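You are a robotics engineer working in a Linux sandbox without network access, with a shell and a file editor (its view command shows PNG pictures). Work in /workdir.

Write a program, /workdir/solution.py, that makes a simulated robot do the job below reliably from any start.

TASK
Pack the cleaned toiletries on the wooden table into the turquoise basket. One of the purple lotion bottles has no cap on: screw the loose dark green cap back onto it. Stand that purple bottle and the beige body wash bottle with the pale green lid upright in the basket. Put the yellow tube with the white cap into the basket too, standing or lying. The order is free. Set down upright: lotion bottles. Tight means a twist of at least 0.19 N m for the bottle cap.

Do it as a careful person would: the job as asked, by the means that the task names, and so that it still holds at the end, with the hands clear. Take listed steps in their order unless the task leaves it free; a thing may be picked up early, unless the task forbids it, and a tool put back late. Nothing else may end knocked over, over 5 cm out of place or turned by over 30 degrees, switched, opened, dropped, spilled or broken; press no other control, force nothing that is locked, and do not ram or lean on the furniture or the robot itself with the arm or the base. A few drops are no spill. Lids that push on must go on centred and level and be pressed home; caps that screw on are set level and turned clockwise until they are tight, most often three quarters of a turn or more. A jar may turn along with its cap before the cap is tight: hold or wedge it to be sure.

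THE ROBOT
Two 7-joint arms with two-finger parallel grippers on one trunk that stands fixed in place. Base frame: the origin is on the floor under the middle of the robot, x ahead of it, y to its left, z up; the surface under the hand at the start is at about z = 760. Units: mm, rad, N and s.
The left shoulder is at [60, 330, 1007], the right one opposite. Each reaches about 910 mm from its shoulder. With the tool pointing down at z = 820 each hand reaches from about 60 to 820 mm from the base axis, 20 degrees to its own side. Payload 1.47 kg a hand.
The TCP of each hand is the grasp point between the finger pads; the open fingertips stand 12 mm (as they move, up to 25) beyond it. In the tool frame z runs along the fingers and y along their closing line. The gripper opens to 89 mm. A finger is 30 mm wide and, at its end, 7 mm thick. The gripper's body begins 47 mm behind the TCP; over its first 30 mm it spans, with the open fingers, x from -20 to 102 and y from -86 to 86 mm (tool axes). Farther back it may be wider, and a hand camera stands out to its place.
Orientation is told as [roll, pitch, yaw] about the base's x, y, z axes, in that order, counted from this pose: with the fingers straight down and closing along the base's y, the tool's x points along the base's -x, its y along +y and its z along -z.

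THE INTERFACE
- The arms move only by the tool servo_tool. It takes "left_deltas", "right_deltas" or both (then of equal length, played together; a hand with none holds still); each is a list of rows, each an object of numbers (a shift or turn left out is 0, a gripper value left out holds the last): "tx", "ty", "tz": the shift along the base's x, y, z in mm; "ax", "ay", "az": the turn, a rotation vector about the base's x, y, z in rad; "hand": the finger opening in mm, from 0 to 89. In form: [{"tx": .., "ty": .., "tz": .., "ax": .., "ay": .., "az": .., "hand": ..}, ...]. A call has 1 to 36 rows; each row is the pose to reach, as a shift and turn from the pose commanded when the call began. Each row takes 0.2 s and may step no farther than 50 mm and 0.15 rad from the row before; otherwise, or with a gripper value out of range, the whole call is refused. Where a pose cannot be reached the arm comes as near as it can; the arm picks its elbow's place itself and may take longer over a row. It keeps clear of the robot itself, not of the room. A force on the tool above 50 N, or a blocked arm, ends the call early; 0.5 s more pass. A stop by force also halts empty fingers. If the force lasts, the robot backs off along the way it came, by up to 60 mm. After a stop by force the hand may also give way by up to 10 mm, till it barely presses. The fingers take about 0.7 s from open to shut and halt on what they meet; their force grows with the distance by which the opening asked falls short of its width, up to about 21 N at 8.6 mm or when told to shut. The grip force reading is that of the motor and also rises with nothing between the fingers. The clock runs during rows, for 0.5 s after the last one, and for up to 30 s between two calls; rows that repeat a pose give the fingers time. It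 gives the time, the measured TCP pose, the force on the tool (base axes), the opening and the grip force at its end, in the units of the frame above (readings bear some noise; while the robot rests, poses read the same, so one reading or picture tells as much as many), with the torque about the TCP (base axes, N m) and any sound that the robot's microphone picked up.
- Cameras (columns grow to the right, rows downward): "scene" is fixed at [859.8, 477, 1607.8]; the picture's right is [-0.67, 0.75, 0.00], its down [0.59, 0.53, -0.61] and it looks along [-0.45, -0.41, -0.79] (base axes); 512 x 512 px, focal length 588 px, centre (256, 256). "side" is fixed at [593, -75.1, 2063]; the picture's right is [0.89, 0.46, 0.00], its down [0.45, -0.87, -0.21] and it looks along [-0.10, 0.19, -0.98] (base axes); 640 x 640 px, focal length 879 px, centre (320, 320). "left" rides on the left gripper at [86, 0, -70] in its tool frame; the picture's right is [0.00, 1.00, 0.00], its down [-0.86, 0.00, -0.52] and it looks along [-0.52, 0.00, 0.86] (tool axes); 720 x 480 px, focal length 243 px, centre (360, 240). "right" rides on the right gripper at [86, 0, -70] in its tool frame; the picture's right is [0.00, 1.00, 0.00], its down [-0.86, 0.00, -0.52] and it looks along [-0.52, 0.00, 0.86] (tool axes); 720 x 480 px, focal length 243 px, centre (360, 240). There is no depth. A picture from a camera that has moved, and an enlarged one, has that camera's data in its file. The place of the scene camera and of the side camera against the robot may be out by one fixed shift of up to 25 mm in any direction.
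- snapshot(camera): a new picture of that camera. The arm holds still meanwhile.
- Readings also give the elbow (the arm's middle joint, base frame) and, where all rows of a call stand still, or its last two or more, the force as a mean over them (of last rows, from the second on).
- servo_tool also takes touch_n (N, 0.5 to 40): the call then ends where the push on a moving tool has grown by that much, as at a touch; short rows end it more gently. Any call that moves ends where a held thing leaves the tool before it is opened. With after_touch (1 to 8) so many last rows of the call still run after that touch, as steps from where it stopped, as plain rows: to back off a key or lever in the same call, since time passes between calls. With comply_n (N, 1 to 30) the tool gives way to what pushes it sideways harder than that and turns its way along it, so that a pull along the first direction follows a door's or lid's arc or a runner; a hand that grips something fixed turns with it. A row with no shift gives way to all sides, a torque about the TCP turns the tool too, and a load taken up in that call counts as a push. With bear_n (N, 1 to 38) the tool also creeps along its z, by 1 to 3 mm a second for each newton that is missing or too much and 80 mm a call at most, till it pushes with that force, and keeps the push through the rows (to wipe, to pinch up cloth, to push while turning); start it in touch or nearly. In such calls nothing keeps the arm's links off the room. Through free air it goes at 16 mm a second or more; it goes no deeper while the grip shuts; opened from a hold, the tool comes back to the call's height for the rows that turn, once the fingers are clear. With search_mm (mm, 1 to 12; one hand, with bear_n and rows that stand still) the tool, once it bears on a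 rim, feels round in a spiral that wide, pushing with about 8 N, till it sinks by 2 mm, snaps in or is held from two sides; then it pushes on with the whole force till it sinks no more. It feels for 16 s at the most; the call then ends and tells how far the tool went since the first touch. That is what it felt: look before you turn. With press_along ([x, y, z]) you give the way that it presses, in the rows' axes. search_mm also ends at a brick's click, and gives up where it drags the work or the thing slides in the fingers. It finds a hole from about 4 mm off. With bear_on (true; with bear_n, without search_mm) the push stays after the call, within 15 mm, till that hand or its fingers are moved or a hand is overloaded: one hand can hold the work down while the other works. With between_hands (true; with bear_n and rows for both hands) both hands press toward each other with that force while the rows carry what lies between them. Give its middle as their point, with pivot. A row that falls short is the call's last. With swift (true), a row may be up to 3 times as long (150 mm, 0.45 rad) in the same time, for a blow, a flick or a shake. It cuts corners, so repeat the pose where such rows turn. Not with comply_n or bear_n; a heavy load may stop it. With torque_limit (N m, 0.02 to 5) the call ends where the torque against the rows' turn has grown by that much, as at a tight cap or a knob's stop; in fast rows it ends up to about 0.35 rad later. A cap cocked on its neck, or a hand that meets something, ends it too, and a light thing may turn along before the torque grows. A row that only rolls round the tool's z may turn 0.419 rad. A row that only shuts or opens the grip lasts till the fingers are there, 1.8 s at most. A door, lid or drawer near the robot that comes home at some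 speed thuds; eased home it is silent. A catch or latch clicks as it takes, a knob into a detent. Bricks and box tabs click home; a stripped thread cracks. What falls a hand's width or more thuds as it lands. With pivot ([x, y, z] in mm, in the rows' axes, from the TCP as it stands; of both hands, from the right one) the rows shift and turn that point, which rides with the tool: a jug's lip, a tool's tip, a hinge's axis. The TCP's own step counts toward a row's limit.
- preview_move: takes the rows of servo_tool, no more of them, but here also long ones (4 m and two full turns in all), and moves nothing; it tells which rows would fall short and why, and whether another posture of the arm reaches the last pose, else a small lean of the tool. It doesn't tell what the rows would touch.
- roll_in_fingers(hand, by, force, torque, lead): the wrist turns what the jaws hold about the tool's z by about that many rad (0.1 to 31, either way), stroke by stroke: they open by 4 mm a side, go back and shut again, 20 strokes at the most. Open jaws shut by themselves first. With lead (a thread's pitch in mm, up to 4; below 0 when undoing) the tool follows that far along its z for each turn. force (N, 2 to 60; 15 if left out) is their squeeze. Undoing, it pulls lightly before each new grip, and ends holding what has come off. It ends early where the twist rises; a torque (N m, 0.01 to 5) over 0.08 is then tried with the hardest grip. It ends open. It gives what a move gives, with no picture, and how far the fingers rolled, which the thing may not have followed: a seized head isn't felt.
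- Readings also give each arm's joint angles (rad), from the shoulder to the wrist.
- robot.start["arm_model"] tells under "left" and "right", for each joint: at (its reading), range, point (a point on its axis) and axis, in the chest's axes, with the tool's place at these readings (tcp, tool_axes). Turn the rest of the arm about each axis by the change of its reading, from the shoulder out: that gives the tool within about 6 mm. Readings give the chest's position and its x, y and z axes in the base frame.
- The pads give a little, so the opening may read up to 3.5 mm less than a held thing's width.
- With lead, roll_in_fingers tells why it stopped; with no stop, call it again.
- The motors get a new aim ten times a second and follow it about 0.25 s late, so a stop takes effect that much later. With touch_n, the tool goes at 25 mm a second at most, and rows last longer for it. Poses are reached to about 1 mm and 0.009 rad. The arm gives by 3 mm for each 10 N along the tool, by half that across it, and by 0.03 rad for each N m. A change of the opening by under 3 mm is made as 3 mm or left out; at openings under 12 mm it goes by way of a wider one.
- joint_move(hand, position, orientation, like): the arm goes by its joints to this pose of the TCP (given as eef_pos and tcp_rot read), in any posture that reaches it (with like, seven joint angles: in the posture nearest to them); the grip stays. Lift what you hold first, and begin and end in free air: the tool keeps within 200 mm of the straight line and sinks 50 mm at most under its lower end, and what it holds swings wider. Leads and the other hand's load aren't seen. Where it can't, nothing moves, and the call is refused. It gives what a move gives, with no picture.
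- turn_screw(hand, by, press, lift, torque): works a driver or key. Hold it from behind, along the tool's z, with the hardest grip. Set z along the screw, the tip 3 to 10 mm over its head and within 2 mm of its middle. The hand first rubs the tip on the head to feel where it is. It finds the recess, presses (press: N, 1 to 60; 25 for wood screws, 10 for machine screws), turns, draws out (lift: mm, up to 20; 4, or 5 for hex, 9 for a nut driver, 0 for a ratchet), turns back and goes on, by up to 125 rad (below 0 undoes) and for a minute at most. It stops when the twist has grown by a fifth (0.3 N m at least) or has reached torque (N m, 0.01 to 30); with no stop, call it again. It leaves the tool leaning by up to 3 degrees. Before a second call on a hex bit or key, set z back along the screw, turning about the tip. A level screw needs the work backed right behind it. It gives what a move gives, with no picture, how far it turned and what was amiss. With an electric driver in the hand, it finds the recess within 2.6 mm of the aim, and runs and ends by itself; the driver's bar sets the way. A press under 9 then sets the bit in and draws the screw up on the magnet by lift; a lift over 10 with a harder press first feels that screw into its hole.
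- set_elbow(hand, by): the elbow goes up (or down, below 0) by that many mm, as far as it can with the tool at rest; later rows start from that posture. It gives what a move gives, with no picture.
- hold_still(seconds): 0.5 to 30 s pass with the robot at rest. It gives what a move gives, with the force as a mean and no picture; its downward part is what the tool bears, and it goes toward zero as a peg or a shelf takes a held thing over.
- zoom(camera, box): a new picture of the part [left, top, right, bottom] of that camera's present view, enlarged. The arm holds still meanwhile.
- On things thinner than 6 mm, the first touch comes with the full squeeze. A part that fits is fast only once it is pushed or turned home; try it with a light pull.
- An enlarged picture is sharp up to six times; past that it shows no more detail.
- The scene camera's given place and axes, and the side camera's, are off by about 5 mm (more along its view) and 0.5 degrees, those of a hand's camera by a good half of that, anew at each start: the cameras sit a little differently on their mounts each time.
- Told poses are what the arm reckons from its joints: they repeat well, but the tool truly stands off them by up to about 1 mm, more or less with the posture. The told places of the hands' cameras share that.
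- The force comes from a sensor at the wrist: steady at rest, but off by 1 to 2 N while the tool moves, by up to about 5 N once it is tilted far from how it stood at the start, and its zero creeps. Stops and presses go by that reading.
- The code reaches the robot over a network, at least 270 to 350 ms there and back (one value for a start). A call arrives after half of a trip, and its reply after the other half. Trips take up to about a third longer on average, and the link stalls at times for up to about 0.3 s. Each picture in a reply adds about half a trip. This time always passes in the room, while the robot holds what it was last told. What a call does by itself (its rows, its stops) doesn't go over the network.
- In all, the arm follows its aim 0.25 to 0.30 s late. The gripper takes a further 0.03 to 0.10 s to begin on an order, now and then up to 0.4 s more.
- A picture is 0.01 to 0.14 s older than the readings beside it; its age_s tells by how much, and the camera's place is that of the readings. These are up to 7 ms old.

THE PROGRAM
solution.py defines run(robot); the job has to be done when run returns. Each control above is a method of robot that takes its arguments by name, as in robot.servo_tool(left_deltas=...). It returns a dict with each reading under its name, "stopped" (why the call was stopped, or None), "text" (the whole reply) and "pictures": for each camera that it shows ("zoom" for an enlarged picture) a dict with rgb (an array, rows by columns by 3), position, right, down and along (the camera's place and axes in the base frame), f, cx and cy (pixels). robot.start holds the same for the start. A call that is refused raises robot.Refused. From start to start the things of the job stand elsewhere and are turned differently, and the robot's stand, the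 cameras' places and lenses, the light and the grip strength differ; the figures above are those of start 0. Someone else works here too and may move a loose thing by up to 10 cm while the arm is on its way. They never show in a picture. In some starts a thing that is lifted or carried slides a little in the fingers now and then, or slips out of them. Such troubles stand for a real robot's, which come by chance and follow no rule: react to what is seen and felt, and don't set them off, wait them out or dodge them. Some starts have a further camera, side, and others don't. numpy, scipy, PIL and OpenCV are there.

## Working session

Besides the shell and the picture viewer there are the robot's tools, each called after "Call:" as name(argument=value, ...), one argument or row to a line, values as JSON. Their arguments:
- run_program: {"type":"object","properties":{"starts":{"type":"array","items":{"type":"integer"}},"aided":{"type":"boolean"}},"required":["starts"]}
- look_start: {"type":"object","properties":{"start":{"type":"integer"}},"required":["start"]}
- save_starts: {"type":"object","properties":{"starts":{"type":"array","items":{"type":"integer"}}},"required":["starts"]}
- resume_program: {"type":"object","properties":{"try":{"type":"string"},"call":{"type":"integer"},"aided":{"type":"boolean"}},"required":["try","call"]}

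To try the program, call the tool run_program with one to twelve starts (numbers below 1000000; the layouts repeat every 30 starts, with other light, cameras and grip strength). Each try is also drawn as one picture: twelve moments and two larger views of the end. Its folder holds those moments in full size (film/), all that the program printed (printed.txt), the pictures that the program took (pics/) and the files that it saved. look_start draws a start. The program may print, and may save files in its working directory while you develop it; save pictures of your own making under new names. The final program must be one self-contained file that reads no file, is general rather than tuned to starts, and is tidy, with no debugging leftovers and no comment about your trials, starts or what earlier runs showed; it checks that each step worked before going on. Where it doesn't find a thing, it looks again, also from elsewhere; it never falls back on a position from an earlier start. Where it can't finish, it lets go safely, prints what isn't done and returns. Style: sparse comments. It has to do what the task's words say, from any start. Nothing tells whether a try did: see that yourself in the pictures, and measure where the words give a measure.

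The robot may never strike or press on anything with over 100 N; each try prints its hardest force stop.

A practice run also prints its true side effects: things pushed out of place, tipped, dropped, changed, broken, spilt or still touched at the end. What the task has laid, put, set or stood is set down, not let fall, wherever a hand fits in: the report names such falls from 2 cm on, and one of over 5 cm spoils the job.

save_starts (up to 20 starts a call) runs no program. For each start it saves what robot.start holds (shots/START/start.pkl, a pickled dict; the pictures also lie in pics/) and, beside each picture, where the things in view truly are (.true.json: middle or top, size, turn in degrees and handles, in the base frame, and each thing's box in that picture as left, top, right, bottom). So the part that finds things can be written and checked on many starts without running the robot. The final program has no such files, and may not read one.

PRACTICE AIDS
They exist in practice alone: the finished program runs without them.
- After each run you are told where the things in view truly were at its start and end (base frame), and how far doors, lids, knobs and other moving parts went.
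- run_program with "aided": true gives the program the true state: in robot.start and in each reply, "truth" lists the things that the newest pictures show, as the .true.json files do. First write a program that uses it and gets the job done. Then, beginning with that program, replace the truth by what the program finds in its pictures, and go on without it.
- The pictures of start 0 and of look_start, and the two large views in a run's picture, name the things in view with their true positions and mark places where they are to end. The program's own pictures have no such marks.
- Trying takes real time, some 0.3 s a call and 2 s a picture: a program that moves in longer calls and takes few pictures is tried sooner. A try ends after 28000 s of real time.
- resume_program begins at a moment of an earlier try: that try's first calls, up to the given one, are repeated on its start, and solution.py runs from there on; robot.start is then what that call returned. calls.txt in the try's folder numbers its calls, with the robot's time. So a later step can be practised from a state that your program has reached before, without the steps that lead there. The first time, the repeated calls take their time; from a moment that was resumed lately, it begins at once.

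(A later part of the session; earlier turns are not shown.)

```bash
cd /workdir && wc -l src/*.py && cat build.sh && cat src/p1_base.py
```

```text
  205 src/p1_base.py
  300 src/p2_vision.py
  523 src/p3_plan.py
  622 src/p4_act.py
 1650 total
#!/bin/sh
cd /workdir; python - "$@" <<'P'
import glob,sys
s='\n\n'.join(open(f).read() for f in sorted(glob.glob('src/p*.py')))
open('dev/main.py','w').write(s)
if len(sys.argv)>1: open('solution.py','w').write(s+('' if sys.argv[1]=='final' else '\n\n'+open('dev/hook.py').read()))
P
if [ -n "$2" ]; then sed -i "s/^ONLY = ()/ONLY = '$2'.split(',')/" solution.py; fi
"""Caps the open lotion bottle and packs it, the body wash and the tube into the basket.

Units are mm, rad and N, in the base frame. A thing's place is (x, y, z, yaw). A tool pose is
(x, y, z, heading, tilt): the jaws close level, the camera is on the side of the heading, and
a positive tilt swings the fingers out toward the heading.
"""
import re
from collections import Counter, namedtuple
from contextlib import suppress
from copy import copy
from itertools import product

import cv2
import numpy as np
from scipy import ndimage
from scipy.spatial.transform import Rotation

TABLE = 760.0
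TALLEST = 195.0
HANDS = ('left', 'right')
SIDE = {'left': 1, 'right': -1}
rad = np.radians


# ---------------------------------------------------------------- geometry

def rot_z(angle):
    c, s = np.cos(angle), np.sin(angle)
    o = np.zeros_like(c)
    return np.stack([c, -s, o, s, c, o, o, o, o + 1], -1).reshape(np.shape(angle) + (3, 3))


def rot_y(angle):
    c, s = np.cos(angle), np.sin(angle)
    o = np.zeros_like(c)
    return np.stack([c, o, s, o, o + 1, o, -s, o, c], -1).reshape(np.shape(angle) + (3, 3))


def wrap(angle, period=2 * np.pi):
    return (angle + period / 2) % period - period / 2


def tool_axes(pose):
    return (rot_z(pose[..., 3]) @ rot_y(-pose[..., 4])) * [1, -1, -1]


def from_tool(pose, points):
    return pose[..., None, :3] + points @ np.swapaxes(tool_axes(pose), -1, -2)


def from_place(place, points):
    return place[..., None, :3] + points @ np.swapaxes(rot_z(place[..., 3]), -1, -2)


def raised(pose, by):
    out = np.array(pose, float) + np.zeros(np.shape(by) + (1,))
    out[..., 2] += by
    return out


# ---------------------------------------------------------------- the arms

SHOULDER = {hand: np.array([60.0, 330 * SIDE[hand], 1007]) for hand in HANDS}
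JOINT_SIGN = {'left': np.array([-1, 1, -1, 1, -1, 1, -1]), 'right': np.ones(7)}
JOINT_MIN = np.array([-3.054, -2.024, -3.054, -0.05, -3.054, -1.658, -3.054])
JOINT_MAX = np.array([3.054, 2.059, 3.054, 3.159, 3.054, 3.106, 3.054])
UPPER_ARM = np.array([52.5, 0, 293])
FOREARM = np.array([-77.5, 0, 342.5])
WRIST = np.array([-76, 0, 246.8])
L1, L2 = np.linalg.norm(UPPER_ARM), np.linalg.norm(FOREARM)


def azimuth(hand, pose):
    return np.arctan2(pose[..., 1] - SHOULDER[hand][1], pose[..., 0] - SHOULDER[hand][0])


def twist(hand, pose):
    """How far the wrist is turned from its middle."""
    return wrap(pose[..., 3] - azimuth(hand, pose))


def reach_left(hand, pose):
    """By how many mm the arm could stretch farther at this pose."""
    along = tool_axes(pose)[..., 2]
    offset = SHOULDER[hand] - pose[..., :3] + WRIST[2] * along
    axial = (offset * along).sum(-1)
    across = np.linalg.norm(offset - axial[..., None] * along, axis=-1)
    return L1 + L2 - np.hypot(axial, across + WRIST[0])


def postures(hand, pose):
    """The joint angles that reach a pose, sampled over the last joint."""
    q7 = np.linspace(-3.04, 3.04, 153)
    r6 = (tool_axes(pose) * [-1, -1, 1]) @ rot_z(-q7)
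    wrist = pose[:3] - r6 @ WRIST - SHOULDER[hand]
    span = np.linalg.norm(wrist, axis=-1)
    bend = (span ** 2 - L1 ** 2 - L2 ** 2) / (2 * L1 * L2)
    q7, r6, wrist, span, bend = (v[abs(bend) < 1] for v in (q7, r6, wrist, span, bend))
    q4 = np.arccos(bend) + np.arctan2(UPPER_ARM[0], UPPER_ARM[2]) - np.arctan2(FOREARM[0], FOREARM[2])
    folded = rot_y(q4) @ FOREARM + UPPER_ARM
    lean = np.arctan2(folded[:, 0], folded[:, 2])
    ray = wrist / span[:, None]
    axial = (ray * r6[:, :, 1]).sum(-1)
    across = r6[:, :, 1] - axial[:, None] * ray
    size = np.linalg.norm(across, axis=-1) + 1e-9
    across /= size[:, None]
    swivel = -axial / np.tan(q4 - lean) / size
    found = []
    for side in (1, -1):
        out = swivel[:, None] * across + side * np.sqrt(np.clip(1 - swivel ** 2, 0, 1))[:, None] * np.cross(ray, across)
        r3 = np.stack([out, np.cross(ray, out), ray], -1) @ rot_y(-lean)
        rest = (r3 @ rot_y(q4)).transpose(0, 2, 1) @ r6
        q5 = np.arctan2(-rest[:, 0, 1], rest[:, 1, 1])
        q6 = wrap(np.arctan2(-rest[:, 2, 0], rest[:, 2, 2]) - 0.7) + 0.7
        for flip in (1, -1):
            q1 = np.arctan2(flip * r3[:, 1, 2], flip * r3[:, 0, 2])
            q2 = flip * np.arccos(np.clip(r3[:, 2, 2], -1, 1))
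            q3 = np.arctan2(flip * r3[:, 2, 1], -flip * r3[:, 2, 0])
            q = np.stack([q1, q2, q3, q4, q5, q6, q7], -1)[abs(swivel) < 1] * JOINT_SIGN[hand]
            found.append(q[((q > JOINT_MIN) & (q < JOINT_MAX)).all(-1)])
    return np.concatenate(found)


def easy_posture(hand, pose):
    """The posture with the elbow up and the joints off their limits, or None."""
    q = postures(hand, pose)
    if not len(q):
        return None
    strain = np.clip(0.5 - np.minimum(q - JOINT_MIN, JOINT_MAX - q), 0, 1)
    return q[np.argmin(q[:, 2] ** 2 + 0.4 * q[:, 4] ** 2 + 12 * (strain ** 2).sum(1))]


def arm_balls(hand, joints):
    """Balls (x, y, z, radius) that cover the arm from the shoulder to the wrist."""
    q = np.asarray(joints) * JOINT_SIGN[hand]
    r3 = rot_z(q[0]) @ rot_y(q[1]) @ rot_z(q[2])
    r4 = r3 @ rot_y(q[3])
    elbow = SHOULDER[hand] + r3 @ UPPER_ARM
    wrist = elbow + r4 @ FOREARM
    upper = [(*c, 68) for c in np.linspace(SHOULDER[hand], elbow, 6)]
    return np.array(upper + [(*(wrist - back * r4[:, 2]), 58) for back in range(0, 350, 45)])


def fingertip(opening):
    return np.interp(opening, [40, 60, 75, 89], [24.5, 21, 17.3, 12])


def hand_balls(opening):
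    """Balls (x, y, z, radius) in the tool frame that cover the gripper and its camera."""
    tip, half = fingertip(opening), opening / 2
    knuckle = [np.interp(opening, [0, 40, 60, 89], v) for v in ([44, 62, 70, 79], [-45, -54, -60, -73])]
    finger = [(x, half + 3.5, tip - back, 3.5) for x in (-12.5, 0, 12.5) for back in (3.5, 14, 25, 36)]
    finger += [(0, half + 7, tip - back, 7.5) for back in (18, 30)]
    finger += [(0, y, z, 10) for y, z in np.linspace([half + 12, tip - 46], knuckle, 4)]
    finger += [(0, knuckle[0] - 14, knuckle[1] - 16, 14), (0, 22, -88, 31), (0, 14, -120, 38), (0, 14, -160, 40)]
    finger += [(x, y, -59, 12) for x in (-12, 12) for y in (13, 40)]
    finger += [(-47, 10, z, 13) for z in (-94, -111)]
    middle = [(94, 0, -84, 23), (65, 0, -107, 14), (0, 0, -210, 48), (0, 0, -255, 52)]
    return np.array(finger + [(x, -y, z, r) for x, y, z, r in finger] + middle)


def hand_at(pose, opening):
    balls = hand_balls(opening)
    return from_tool(pose, balls[:, :3]), balls[:, 3]


# ---------------------------------------------------------------- the things

def solid(squareness, rings):
    """Surface points of a solid given by rings of (height, half length, half width)."""
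    t = np.linspace(0, 2 * np.pi, 24, endpoint=False)
    unit = np.stack([np.cos(t), np.sin(t)], -1)
    unit = np.sign(unit) * abs(unit) ** (2 / squareness)
    return np.concatenate([np.c_[unit * (a, b), np.full(len(t), z)] for z, a, b in rings])


def laid(points, middle, height, slope=0.0):
    """The points of a standing solid, laid on its flat side with its top toward +x."""
    return (points[:, [2, 0, 1]] - [middle, 0, 0]) @ rot_y(-slope).T + [0, 0, height]


# parts: (colour, points), drawn in this order; posts: (x, half length, half width, corner, top)
Shape = namedtuple('Shape', 'parts posts period')
FLASK = solid(3.2, [(0, 29.5, 18.5), (131, 30.5, 19), (138, 27, 18.5), (144, 14, 13)])
NECK = solid(2, [(144, 12, 12), (160, 12, 12)])
CAP = solid(2, [(0, 16, 16), (30, 16, 16)])
WASH = solid(2.4, [(0, 31, 16.5), (25, 35.5, 19.5), (55, 37, 19.5), (85, 35.5, 18.5), (115, 31, 18)])
LID = solid(2.4, [(115, 31, 18), (144, 23.5, 15.5)])
TUBE = solid(2, [(0, 7, 2), (8, 15, 7), (20, 19, 10), (50, 21, 14), (90, 20.5, 17), (113.5, 18.5, 17.5)])
TUBE_CAP = solid(2, [(113.5, 18, 18), (135.5, 18, 18)])
SHAPES = {
    'basket': Shape([('turquoise', solid(8, [(0, 107, 68), (72, 131, 92), (79, 131, 92)]))], [], np.pi),
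    'open': Shape([('purple', FLASK), ('purple', NECK)], [(0, 30.5, 19, 9, 142), (0, 12, 12, 12, 160)], np.pi),
    'capped': Shape([('purple', FLASK), ('green', CAP + [0, 0, 145])],
                    [(0, 30.5, 19, 9, 142), (0, 16, 16, 16, 175)], np.pi),
    'cap': Shape([('green', CAP)], [(0, 16, 16, 16, 30)], 0),
    'wash': Shape([('beige', WASH), ('green', LID)], [(0, 37.7, 20, 18, 115), (0, 29, 17.5, 16, 144)], np.pi),
    'tube': Shape([('yellow', laid(TUBE, 62.5, 14, rad(5))), ('white', laid(TUBE_CAP, 62.5, 14, rad(5)))],
                  [(-6, 56.5, 21, 19, 24), (25, 48, 20, 6, 38)], 2 * np.pi),
}
AXIS_LYING = 19.0
for stood, middle, half in (('open', 80, 31), ('capped', 88, 31), ('wash', 72, 38)):
    SHAPES[stood + ' lying'] = Shape([(colour, laid(points, middle, AXIS_LYING)) for colour, points in SHAPES[stood].parts],
                                     [(0, middle, half, 12, 40)], 2 * np.pi)
RIM, BASKET_FLOOR = 80.0, 4.0
```

```bash
cd /workdir && cat src/p2_vision.py
```

```text
# ---------------------------------------------------------------- seeing

# Colours as (log R/G, log B/G, log brightness) less those of the table: share, mean, spread, correlations.
COLOURS = [
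    ('wood', 2.5, (0.00, -0.01, -0.01), (0.022, 0.055, 0.12), (-0.55, -0.07, 0.16)),
    ('wood', 0.8, (-0.06, 0.19, 0.19), (0.044, 0.099, 0.19), (-0.89, -0.63, 0.61)),
    ('wood', 0.4, (-0.03, 0.05, -0.35), (0.038, 0.081, 0.22), (-0.56, 0.25, 0.07)),
    ('white', 1.0, (-0.29, 0.49, 0.50), (0.026, 0.041, 0.24), (-0.50, -0.16, 0.32)),
    ('yellow', 0.5, (-0.20, 0.08, 0.10), (0.022, 0.060, 0.22), (-0.35, -0.11, 0.45)),
    ('yellow', 0.5, (-0.24, 0.32, 0.47), (0.026, 0.112, 0.22), (-0.82, -0.66, 0.83)),
    ('purple', 0.6, (0.35, 1.18, -0.81), (0.056, 0.098, 0.20), (0.47, -0.25, 0.42)),
    ('purple', 0.3, (0.08, 1.00, -0.55), (0.112, 0.149, 0.27), (0.85, -0.57, -0.52)),
    ('purple', 0.4, (0.22, 0.82, -0.95), (0.105, 0.234, 0.35), (0.76, -0.50, -0.30)),
    ('turquoise', 1.0, (-1.04, 0.63, 0.15), (0.107, 0.035, 0.26), (-0.49, 0.68, -0.35)),
    ('turquoise', 1.0, (-0.76, 0.58, -0.04), (0.168, 0.051, 0.26), (-0.57, 0.39, 0.19)),
    ('green', 0.5, (-0.40, 0.41, -0.41), (0.045, 0.034, 0.16), (0.53, 0.68, 0.60)),
    ('green', 0.4, (-0.29, 0.23, -1.06), (0.092, 0.111, 0.31), (-0.75, -0.40, 0.69)),
    ('green', 0.5, (-0.37, 0.37, 0.38), (0.022, 0.028, 0.16), (0.00, 0.24, 0.25)),
    ('green', 0.3, (-0.36, 0.33, -0.11), (0.032, 0.035, 0.18), (-0.45, -0.04, 0.36)),
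    ('beige', 0.6, (-0.12, 0.31, -0.12), (0.037, 0.061, 0.24), (-0.75, -0.47, 0.61)),
    ('other', 0.5, (-0.11, -0.43, -0.19), (0.021, 0.080, 0.18), (-0.32, -0.36, 0.41)),
    ('other', 0.3, (0.06, 0.03, -0.49), (0.019, 0.056, 0.11), (-0.38, -0.14, 0.28)),
    ('other', 0.6, (-0.45, 0.60, 0.05), (0.050, 0.040, 0.35), (-0.60, 0.00, 0.00)),
    ('other', 0.5, (0.02, 0.38, -0.01), (0.104, 0.080, 0.32), (-0.84, -0.86, 0.85)),
]
AKIN = {'yellow': 'white', 'beige': 'green'}
CELL = 4
GRID = np.stack(np.meshgrid(np.arange(120.0, 1160, CELL), np.arange(-700.0, 800, CELL), TABLE, indexing='ij'), -1)[:, :, 0]
WOOD_HUE = np.array([0.29, -0.55])
TONE_AXES = [np.linspace(-1.5, 0.7, 221), np.linspace(-0.8, 1.6, 121), np.linspace(-2.2, 1.2, 52)]


def colour_tables():
    """For each colour, the chance that a tone is of that colour."""
    tones = np.stack(np.meshgrid(*TONE_AXES, indexing='ij'), -1).reshape(-1, 3).astype(np.float32)
    density = {'other': 0.25}
    for name, share, mean, spread, (a, b, c) in COLOURS:
        cov = np.array([[1, a, b], [a, 1, c], [b, c, 1]]) * np.outer(spread, spread)
        d = tones - mean
        peak = share / np.sqrt(np.linalg.det(2 * np.pi * cov))
        density[name] = density.get(name, 0) + peak * np.exp(-0.5 * ((d @ np.linalg.inv(cov)) * d).sum(1))
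    total = sum(density.values())
    return {name: (value / total).astype(np.float32) for name, value in density.items()}


def box_corners(low, high):
    return np.stack(np.meshgrid(*zip(low, high)), -1).reshape(-1, 3).astype(float)


def swollen(points, by):
    return (points[:, None] + box_corners([-by] * 3, [by] * 3)).reshape(-1, 3)


class View:
    """A picture of a hand camera, sorted into colours, with the robot itself left out."""

    def __init__(self, picture, eye, tool):
        self.eye, self.tool = eye, tool
        self.told = np.array(picture['position'], float)
        self.axes = np.array([picture[key] for key in ('right', 'down', 'along')], float)
        self.focal, self.centre = picture['f'], np.array([picture['cx'], picture['cy']]) - 0.5
        logs = np.log(cv2.GaussianBlur(picture['rgb'].astype(np.float32), (0, 0), 0.8) + 4)
        tone = np.stack([logs[..., 0] - logs[..., 1], logs[..., 2] - logs[..., 1], logs.mean(-1)], -1)
        self.brightness = tone[..., 2].copy()
        self.usable = np.ones(tone.shape[:2], np.uint8)
        tone -= eye.wood_tone(self.sample(tone, GRID[70:180:2, 75:300:2]).reshape(-1, 3))
        cells = [np.clip(np.rint((tone[..., k] - axis[0]) / (axis[1] - axis[0])), 0, len(axis) - 1).astype(int)
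                 for k, axis in enumerate(TONE_AXES)]
        self.tone = np.ravel_multi_index(cells, [len(axis) for axis in TONE_AXES]).astype(np.int32)
        self.maps = {}

    def project(self, points):
        local = (points - self.told) @ self.axes.T - self.eye.offset
        return self.centre + self.focal * local[..., :2] / np.maximum(local[..., 2:], 1), local[..., 2]

    def sample(self, image, points):
        """The image's values where these points show; zero outside of it."""
        pixels, depth = self.project(points)
        pixels = np.where(depth[..., None] > 15, np.clip(pixels, -9, 9999), -9).astype(np.float32)
        return cv2.remap(image, pixels, None, cv2.INTER_LINEAR)

    def outline(self, points):
        pixels, depth = self.project(points)
        return cv2.convexHull(np.rint(pixels * 16).astype(np.int32))[:, 0] if depth.min() > 15 else None

    def paint(self, image, points, value):
        outline = self.outline(points)
        if outline is not None:
            cv2.fillConvexPoly(image, outline, value, shift=4)

    def hide_fingers(self, opening):
        tip, half = fingertip(opening), opening / 2
        pad = box_corners((-18, half - 3, tip - 44), (17, half + 12, tip + 2))
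        link = box_corners((-16, half - 1, tip - 56), (12, half + 25, tip - 34))
        knuckle = box_corners((-16, 40, -75), (14, 62 + 0.35 * opening, -58))
        body = box_corners((-25, 0, -60), (25, 54, -45))
        for part in (pad, np.r_[link, knuckle], body):
            for side in (1, -1):
                self.paint(self.usable, from_tool(self.tool, part * [1, side, 1]), 0)

    def chance(self, colour, window=np.s_[:, :]):
        return self.eye.tables[colour][self.tone[window]] * self.usable[window]

    def evidence(self, colour):
        """+1 where the colour shows, -1 on bare table, a little less than 0 on what may stand in front."""
        if colour not in self.maps:
            own = self.chance(colour) + (0.6 * self.chance(AKIN[colour]) if colour in AKIN else 0)
            own, wood = (cv2.GaussianBlur(part, (0, 0), 1.3) for part in (own, self.chance('wood')))
            rest = 0.25 * (1 - own - wood)
            self.maps[colour] = self.usable * (own - wood - 0.15 * rest) / (own + wood + rest)
        return self.maps[colour]

    def stencil(self, parts, halo=()):
        """The window that holds these solids, which of them each pixel shows (from 1), and their full area."""
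        outlines = [self.outline(points) for points in (*parts, *halo)]
        if any(outline is None for outline in outlines):
            return None
        every = np.concatenate(outlines)
        low, high = np.maximum(every.min(0) // 16, 0), np.minimum(every.max(0) // 16 + 2, self.usable.shape[::-1])
        if (high <= low).any():
            return None
        labels = np.zeros((high - low)[::-1], np.uint8)
        distance = [np.linalg.norm(points.mean(0) - self.told) for points in parts] + [np.inf] * len(halo)
        for k in np.argsort(distance)[::-1]:
            cv2.fillConvexPoly(labels, outlines[k] - low * 16, int(k) + 1, shift=4)
        return np.s_[low[1]:high[1], low[0]:high[0]], labels, cv2.contourArea(outlines[-1]) / 256


class Eye:
    """What is known of one hand camera: the table's tone in it, and its offset from the told place."""

    def __init__(self, tables):
        self.tables, self.offset, self.tones = tables, np.zeros(3), []

    def wood_tone(self, tones):
        tones = tones[(abs(tones[:, :2] - WOOD_HUE) < [0.15, 0.22]).all(1)]
        if len(tones) > 400 or not self.tones:
            self.tones.append(np.median(tones, 0) if len(tones) else [*WOOD_HUE, 4.4])
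        return np.median(self.tones, 0).astype(np.float32)

    def calibrate(self, views, opening):
        """Finds the offset from where the edges of the open fingers show."""
        tip, half = fingertip(opening), opening / 2
        edges = [((15, 1.5, 0), (15, 5.5, 0), (0, 0, 1)), ((11, 0, 0), (-13, 0, 0), (0, -1, 0)),
                 ((-15, 0, -3), (-15, 0, -28), (0, -1, 0)), ((15, 7, -2), (15, 7, -12), (0, 1, 0))]
        points = np.concatenate([np.linspace(a, b, 12) for a, b, _ in edges]) + [0, half, tip]
        outward = np.repeat([way for _, _, way in edges], 12, axis=0) * 0.9
        inside, outside = (np.stack([p, p * [1, -1, 1]]) for p in (points - outward, points + outward))

        def contrast(offset):
            self.offset = offset
            return sum(np.clip(view.sample(view.brightness, from_tool(view.tool, outside))
                               - view.sample(view.brightness, from_tool(view.tool, inside)), -1, 1).sum()
                       for view in views)

        coarse = np.stack(np.meshgrid(*[np.arange(-6, 7, 1.5)] * 3), -1).reshape(-1, 3)
        self.offset = climb(contrast, max(coarse, key=contrast), np.eye(3), 0.1)


def climb(score, start, steps, finest):
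    """Pattern search for the highest score."""
    best, value, scale = np.array(start, float), score(start), 1.0
    for _ in range(80):
        before = value
        for step in steps:
            for trial in (best + scale * step, best - scale * step):
                gained = score(trial)
                if gained > value:
                    best, value = trial, gained
                    break
        if value == before:
            scale /= 2
            if scale < finest:
                break
    return best


def overlap(views, shape, place):
    """How much the pictures speak for the shape at this place."""
    parts = [from_place(place, points) for _, points in shape.parts]
    total = 0.0
    for view in views:
        stencil = view.stencil(parts)
        if stencil:
            window, labels, _ = stencil
            distance = np.linalg.norm(view.told - place[:3])
            for k, (colour, _) in enumerate(shape.parts):
                total += distance * view.evidence(colour)[window].sum(where=labels == k + 1)
    return total


def refine(views, shape, place, step=6.0, finest=0.3):
    turn = step / abs(shape.parts[0][1][:, 0]).max()
    steps = np.array([[step, 0, 0, 0], [0, step, 0, 0], [0, 0, 0, turn]])[:3 if shape.period else 2]
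    return climb(lambda trial: overlap(views, shape, trial), place, steps, finest / step)


def likeness(views, shape, place):
    """About 1 if the shape is there, 0 or less if it is not; views count as far as nothing hides it."""
    parts = [from_place(place, points) for _, points in shape.parts]
    halo = swollen(np.concatenate(parts), 8)
    in_front = {'turquoise', 'purple'} - set(dict(shape.parts))
    total, weight = np.zeros(len(parts)), np.zeros(len(parts))
    for view in views:
        stencil = view.stencil(parts, [halo])
        if not stencil:
            continue
        window, labels, area = stencil
        usable = view.usable[window] > 0
        unhidden = usable & (sum(view.chance(colour, window) for colour in in_front) < 0.5)
        share = (usable & (labels > 0)).sum() / max(area, 1)
        beside = usable & (labels > len(parts))
        for k, (colour, _) in enumerate(shape.parts):
            inside, evidence = usable & (labels == k + 1), view.evidence(colour)[window]
            if inside.sum() > 12 and beside.any():
                trust = share * unhidden[inside].mean() ** 2
                total[k] += trust * (evidence[inside].mean() - np.maximum(evidence[beside], 0).mean())
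                weight[k] += trust
    return (total / np.maximum(weight, 0.3)).mean()


def exposure(view, shape, place):
    """What share of the shape's outline is in the picture, and what share of that is bare table."""
    stencil = view.stencil([from_place(place, np.concatenate([points for _, points in shape.parts]))])
    if not stencil:
        return 0.0, 0.0
    window, labels, area = stencil
    inside = (labels > 0) & (view.usable[window] > 0)
    core = ndimage.binary_erosion(inside, iterations=2)
    return inside.sum() / max(area, 1), view.chance('wood', window).sum(where=core) / max(core.sum(), 1)


def has_cap(views, place):
    above = raised(place[:3], np.arange(150, 186, 5))[None]
    green = sum(view.sample(view.chance('green'), above) for view in views)
    seen = sum(view.sample(view.usable.astype(np.float32), above) for view in views)
    return (green / np.maximum(seen, 1)).max() > 0.6


def search(views, shape, region, spots=4):
    """The likeliest places of the shape in a region of the grid, best first, each with its likeness."""
    colour, points = shape.parts[0]
    heat = 0
    for height in np.percentile(points[:, 2], [25, 50, 75]):
        level = raised(GRID, height)
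        votes = sum(view.sample(view.evidence(colour), level) for view in views)
        heat = heat + votes / (1 + sum(view.sample(view.usable.astype(np.float32), level) for view in views))
    heat = ndimage.gaussian_filter(heat, points[:, 1].max() / 2 / CELL)
    heat[~region] = -9
    peaks = np.argwhere(region & (heat == ndimage.maximum_filter(heat, 50 // CELL)))
    found = []
    for i, j in sorted(peaks, key=lambda at: -heat[tuple(at)])[:spots]:
        yaws = np.arange(0, shape.period + 0.01, rad(46))
        rough = [refine(views, shape, np.r_[GRID[i, j], yaw], 12, 5) for yaw in yaws]
        place = refine(views, shape, max(rough, key=lambda place: overlap(views, shape, place)), 2.4)
        found.append((likeness(views, shape, place), place))
    return sorted(found, key=lambda item: -item[0])


def table_top(views):
    """The cells of the grid that lie on the table: the rectangle that holds the most bare wood."""
    wood = sum(view.sample(view.chance('wood'), GRID) for view in views)
    seen = sum(view.sample(view.usable.astype(np.float32), GRID) for view in views)
    gain = (wood - 0.35 * seen) / (seen + 1)

    def inside(sides):
        x, y = np.moveaxis((GRID - [650, 0, 0]) @ rot_z(sides[4]), -1, 0)[:2]
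        return (x > sides[0]) & (x < sides[1]) & (y > sides[2]) & (y < sides[3])

    steps = np.diag([96, 96, 96, 96, 0.03])
    return inside(climb(lambda sides: gain.sum(where=inside(sides)), np.array([-200, 200, -300, 300, 0]), steps, 0.03))


def around(place, radius):
    return np.hypot(GRID[..., 0] - place[0], GRID[..., 1] - place[1]) < radius


def footprints(solids):
    covered = np.zeros(GRID.shape[:2], np.uint8)
    for points in solids:
        cv2.fillConvexPoly(covered, cv2.convexHull(np.rint((points - GRID[0, 0])[:, 1::-1] / CELL).astype(np.int32)), 1)
    return covered > 0


def clutter_heights(views, table, known):
    """How high unknown things may stand on each cell: up to where some view saw bare table past it."""
    levels = [0, 20, 35, 50, 65, 85, 110]
    free, taken = np.zeros((len(levels),) + table.shape, bool), np.zeros(table.shape, bool)
    for view in views:
        wood = view.chance('wood')
        strange = view.usable - wood
        for points in known:
            view.paint(strange, swollen(points, 5), 0)
        taken |= view.sample(strange, GRID) > 0.5
        for k, level in enumerate(levels):
            free[k] |= view.sample(wood, raised(GRID, level)) > 0.8
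    region = ndimage.binary_erosion(table, iterations=3) & ~footprints(known)
    taken = ndimage.binary_opening(taken & region & ~free[0], iterations=2)
    heights = np.where(free.any(0), np.take(levels, free.argmax(0)), TALLEST) * taken
    return ndimage.grey_closing(heights, 3)
```

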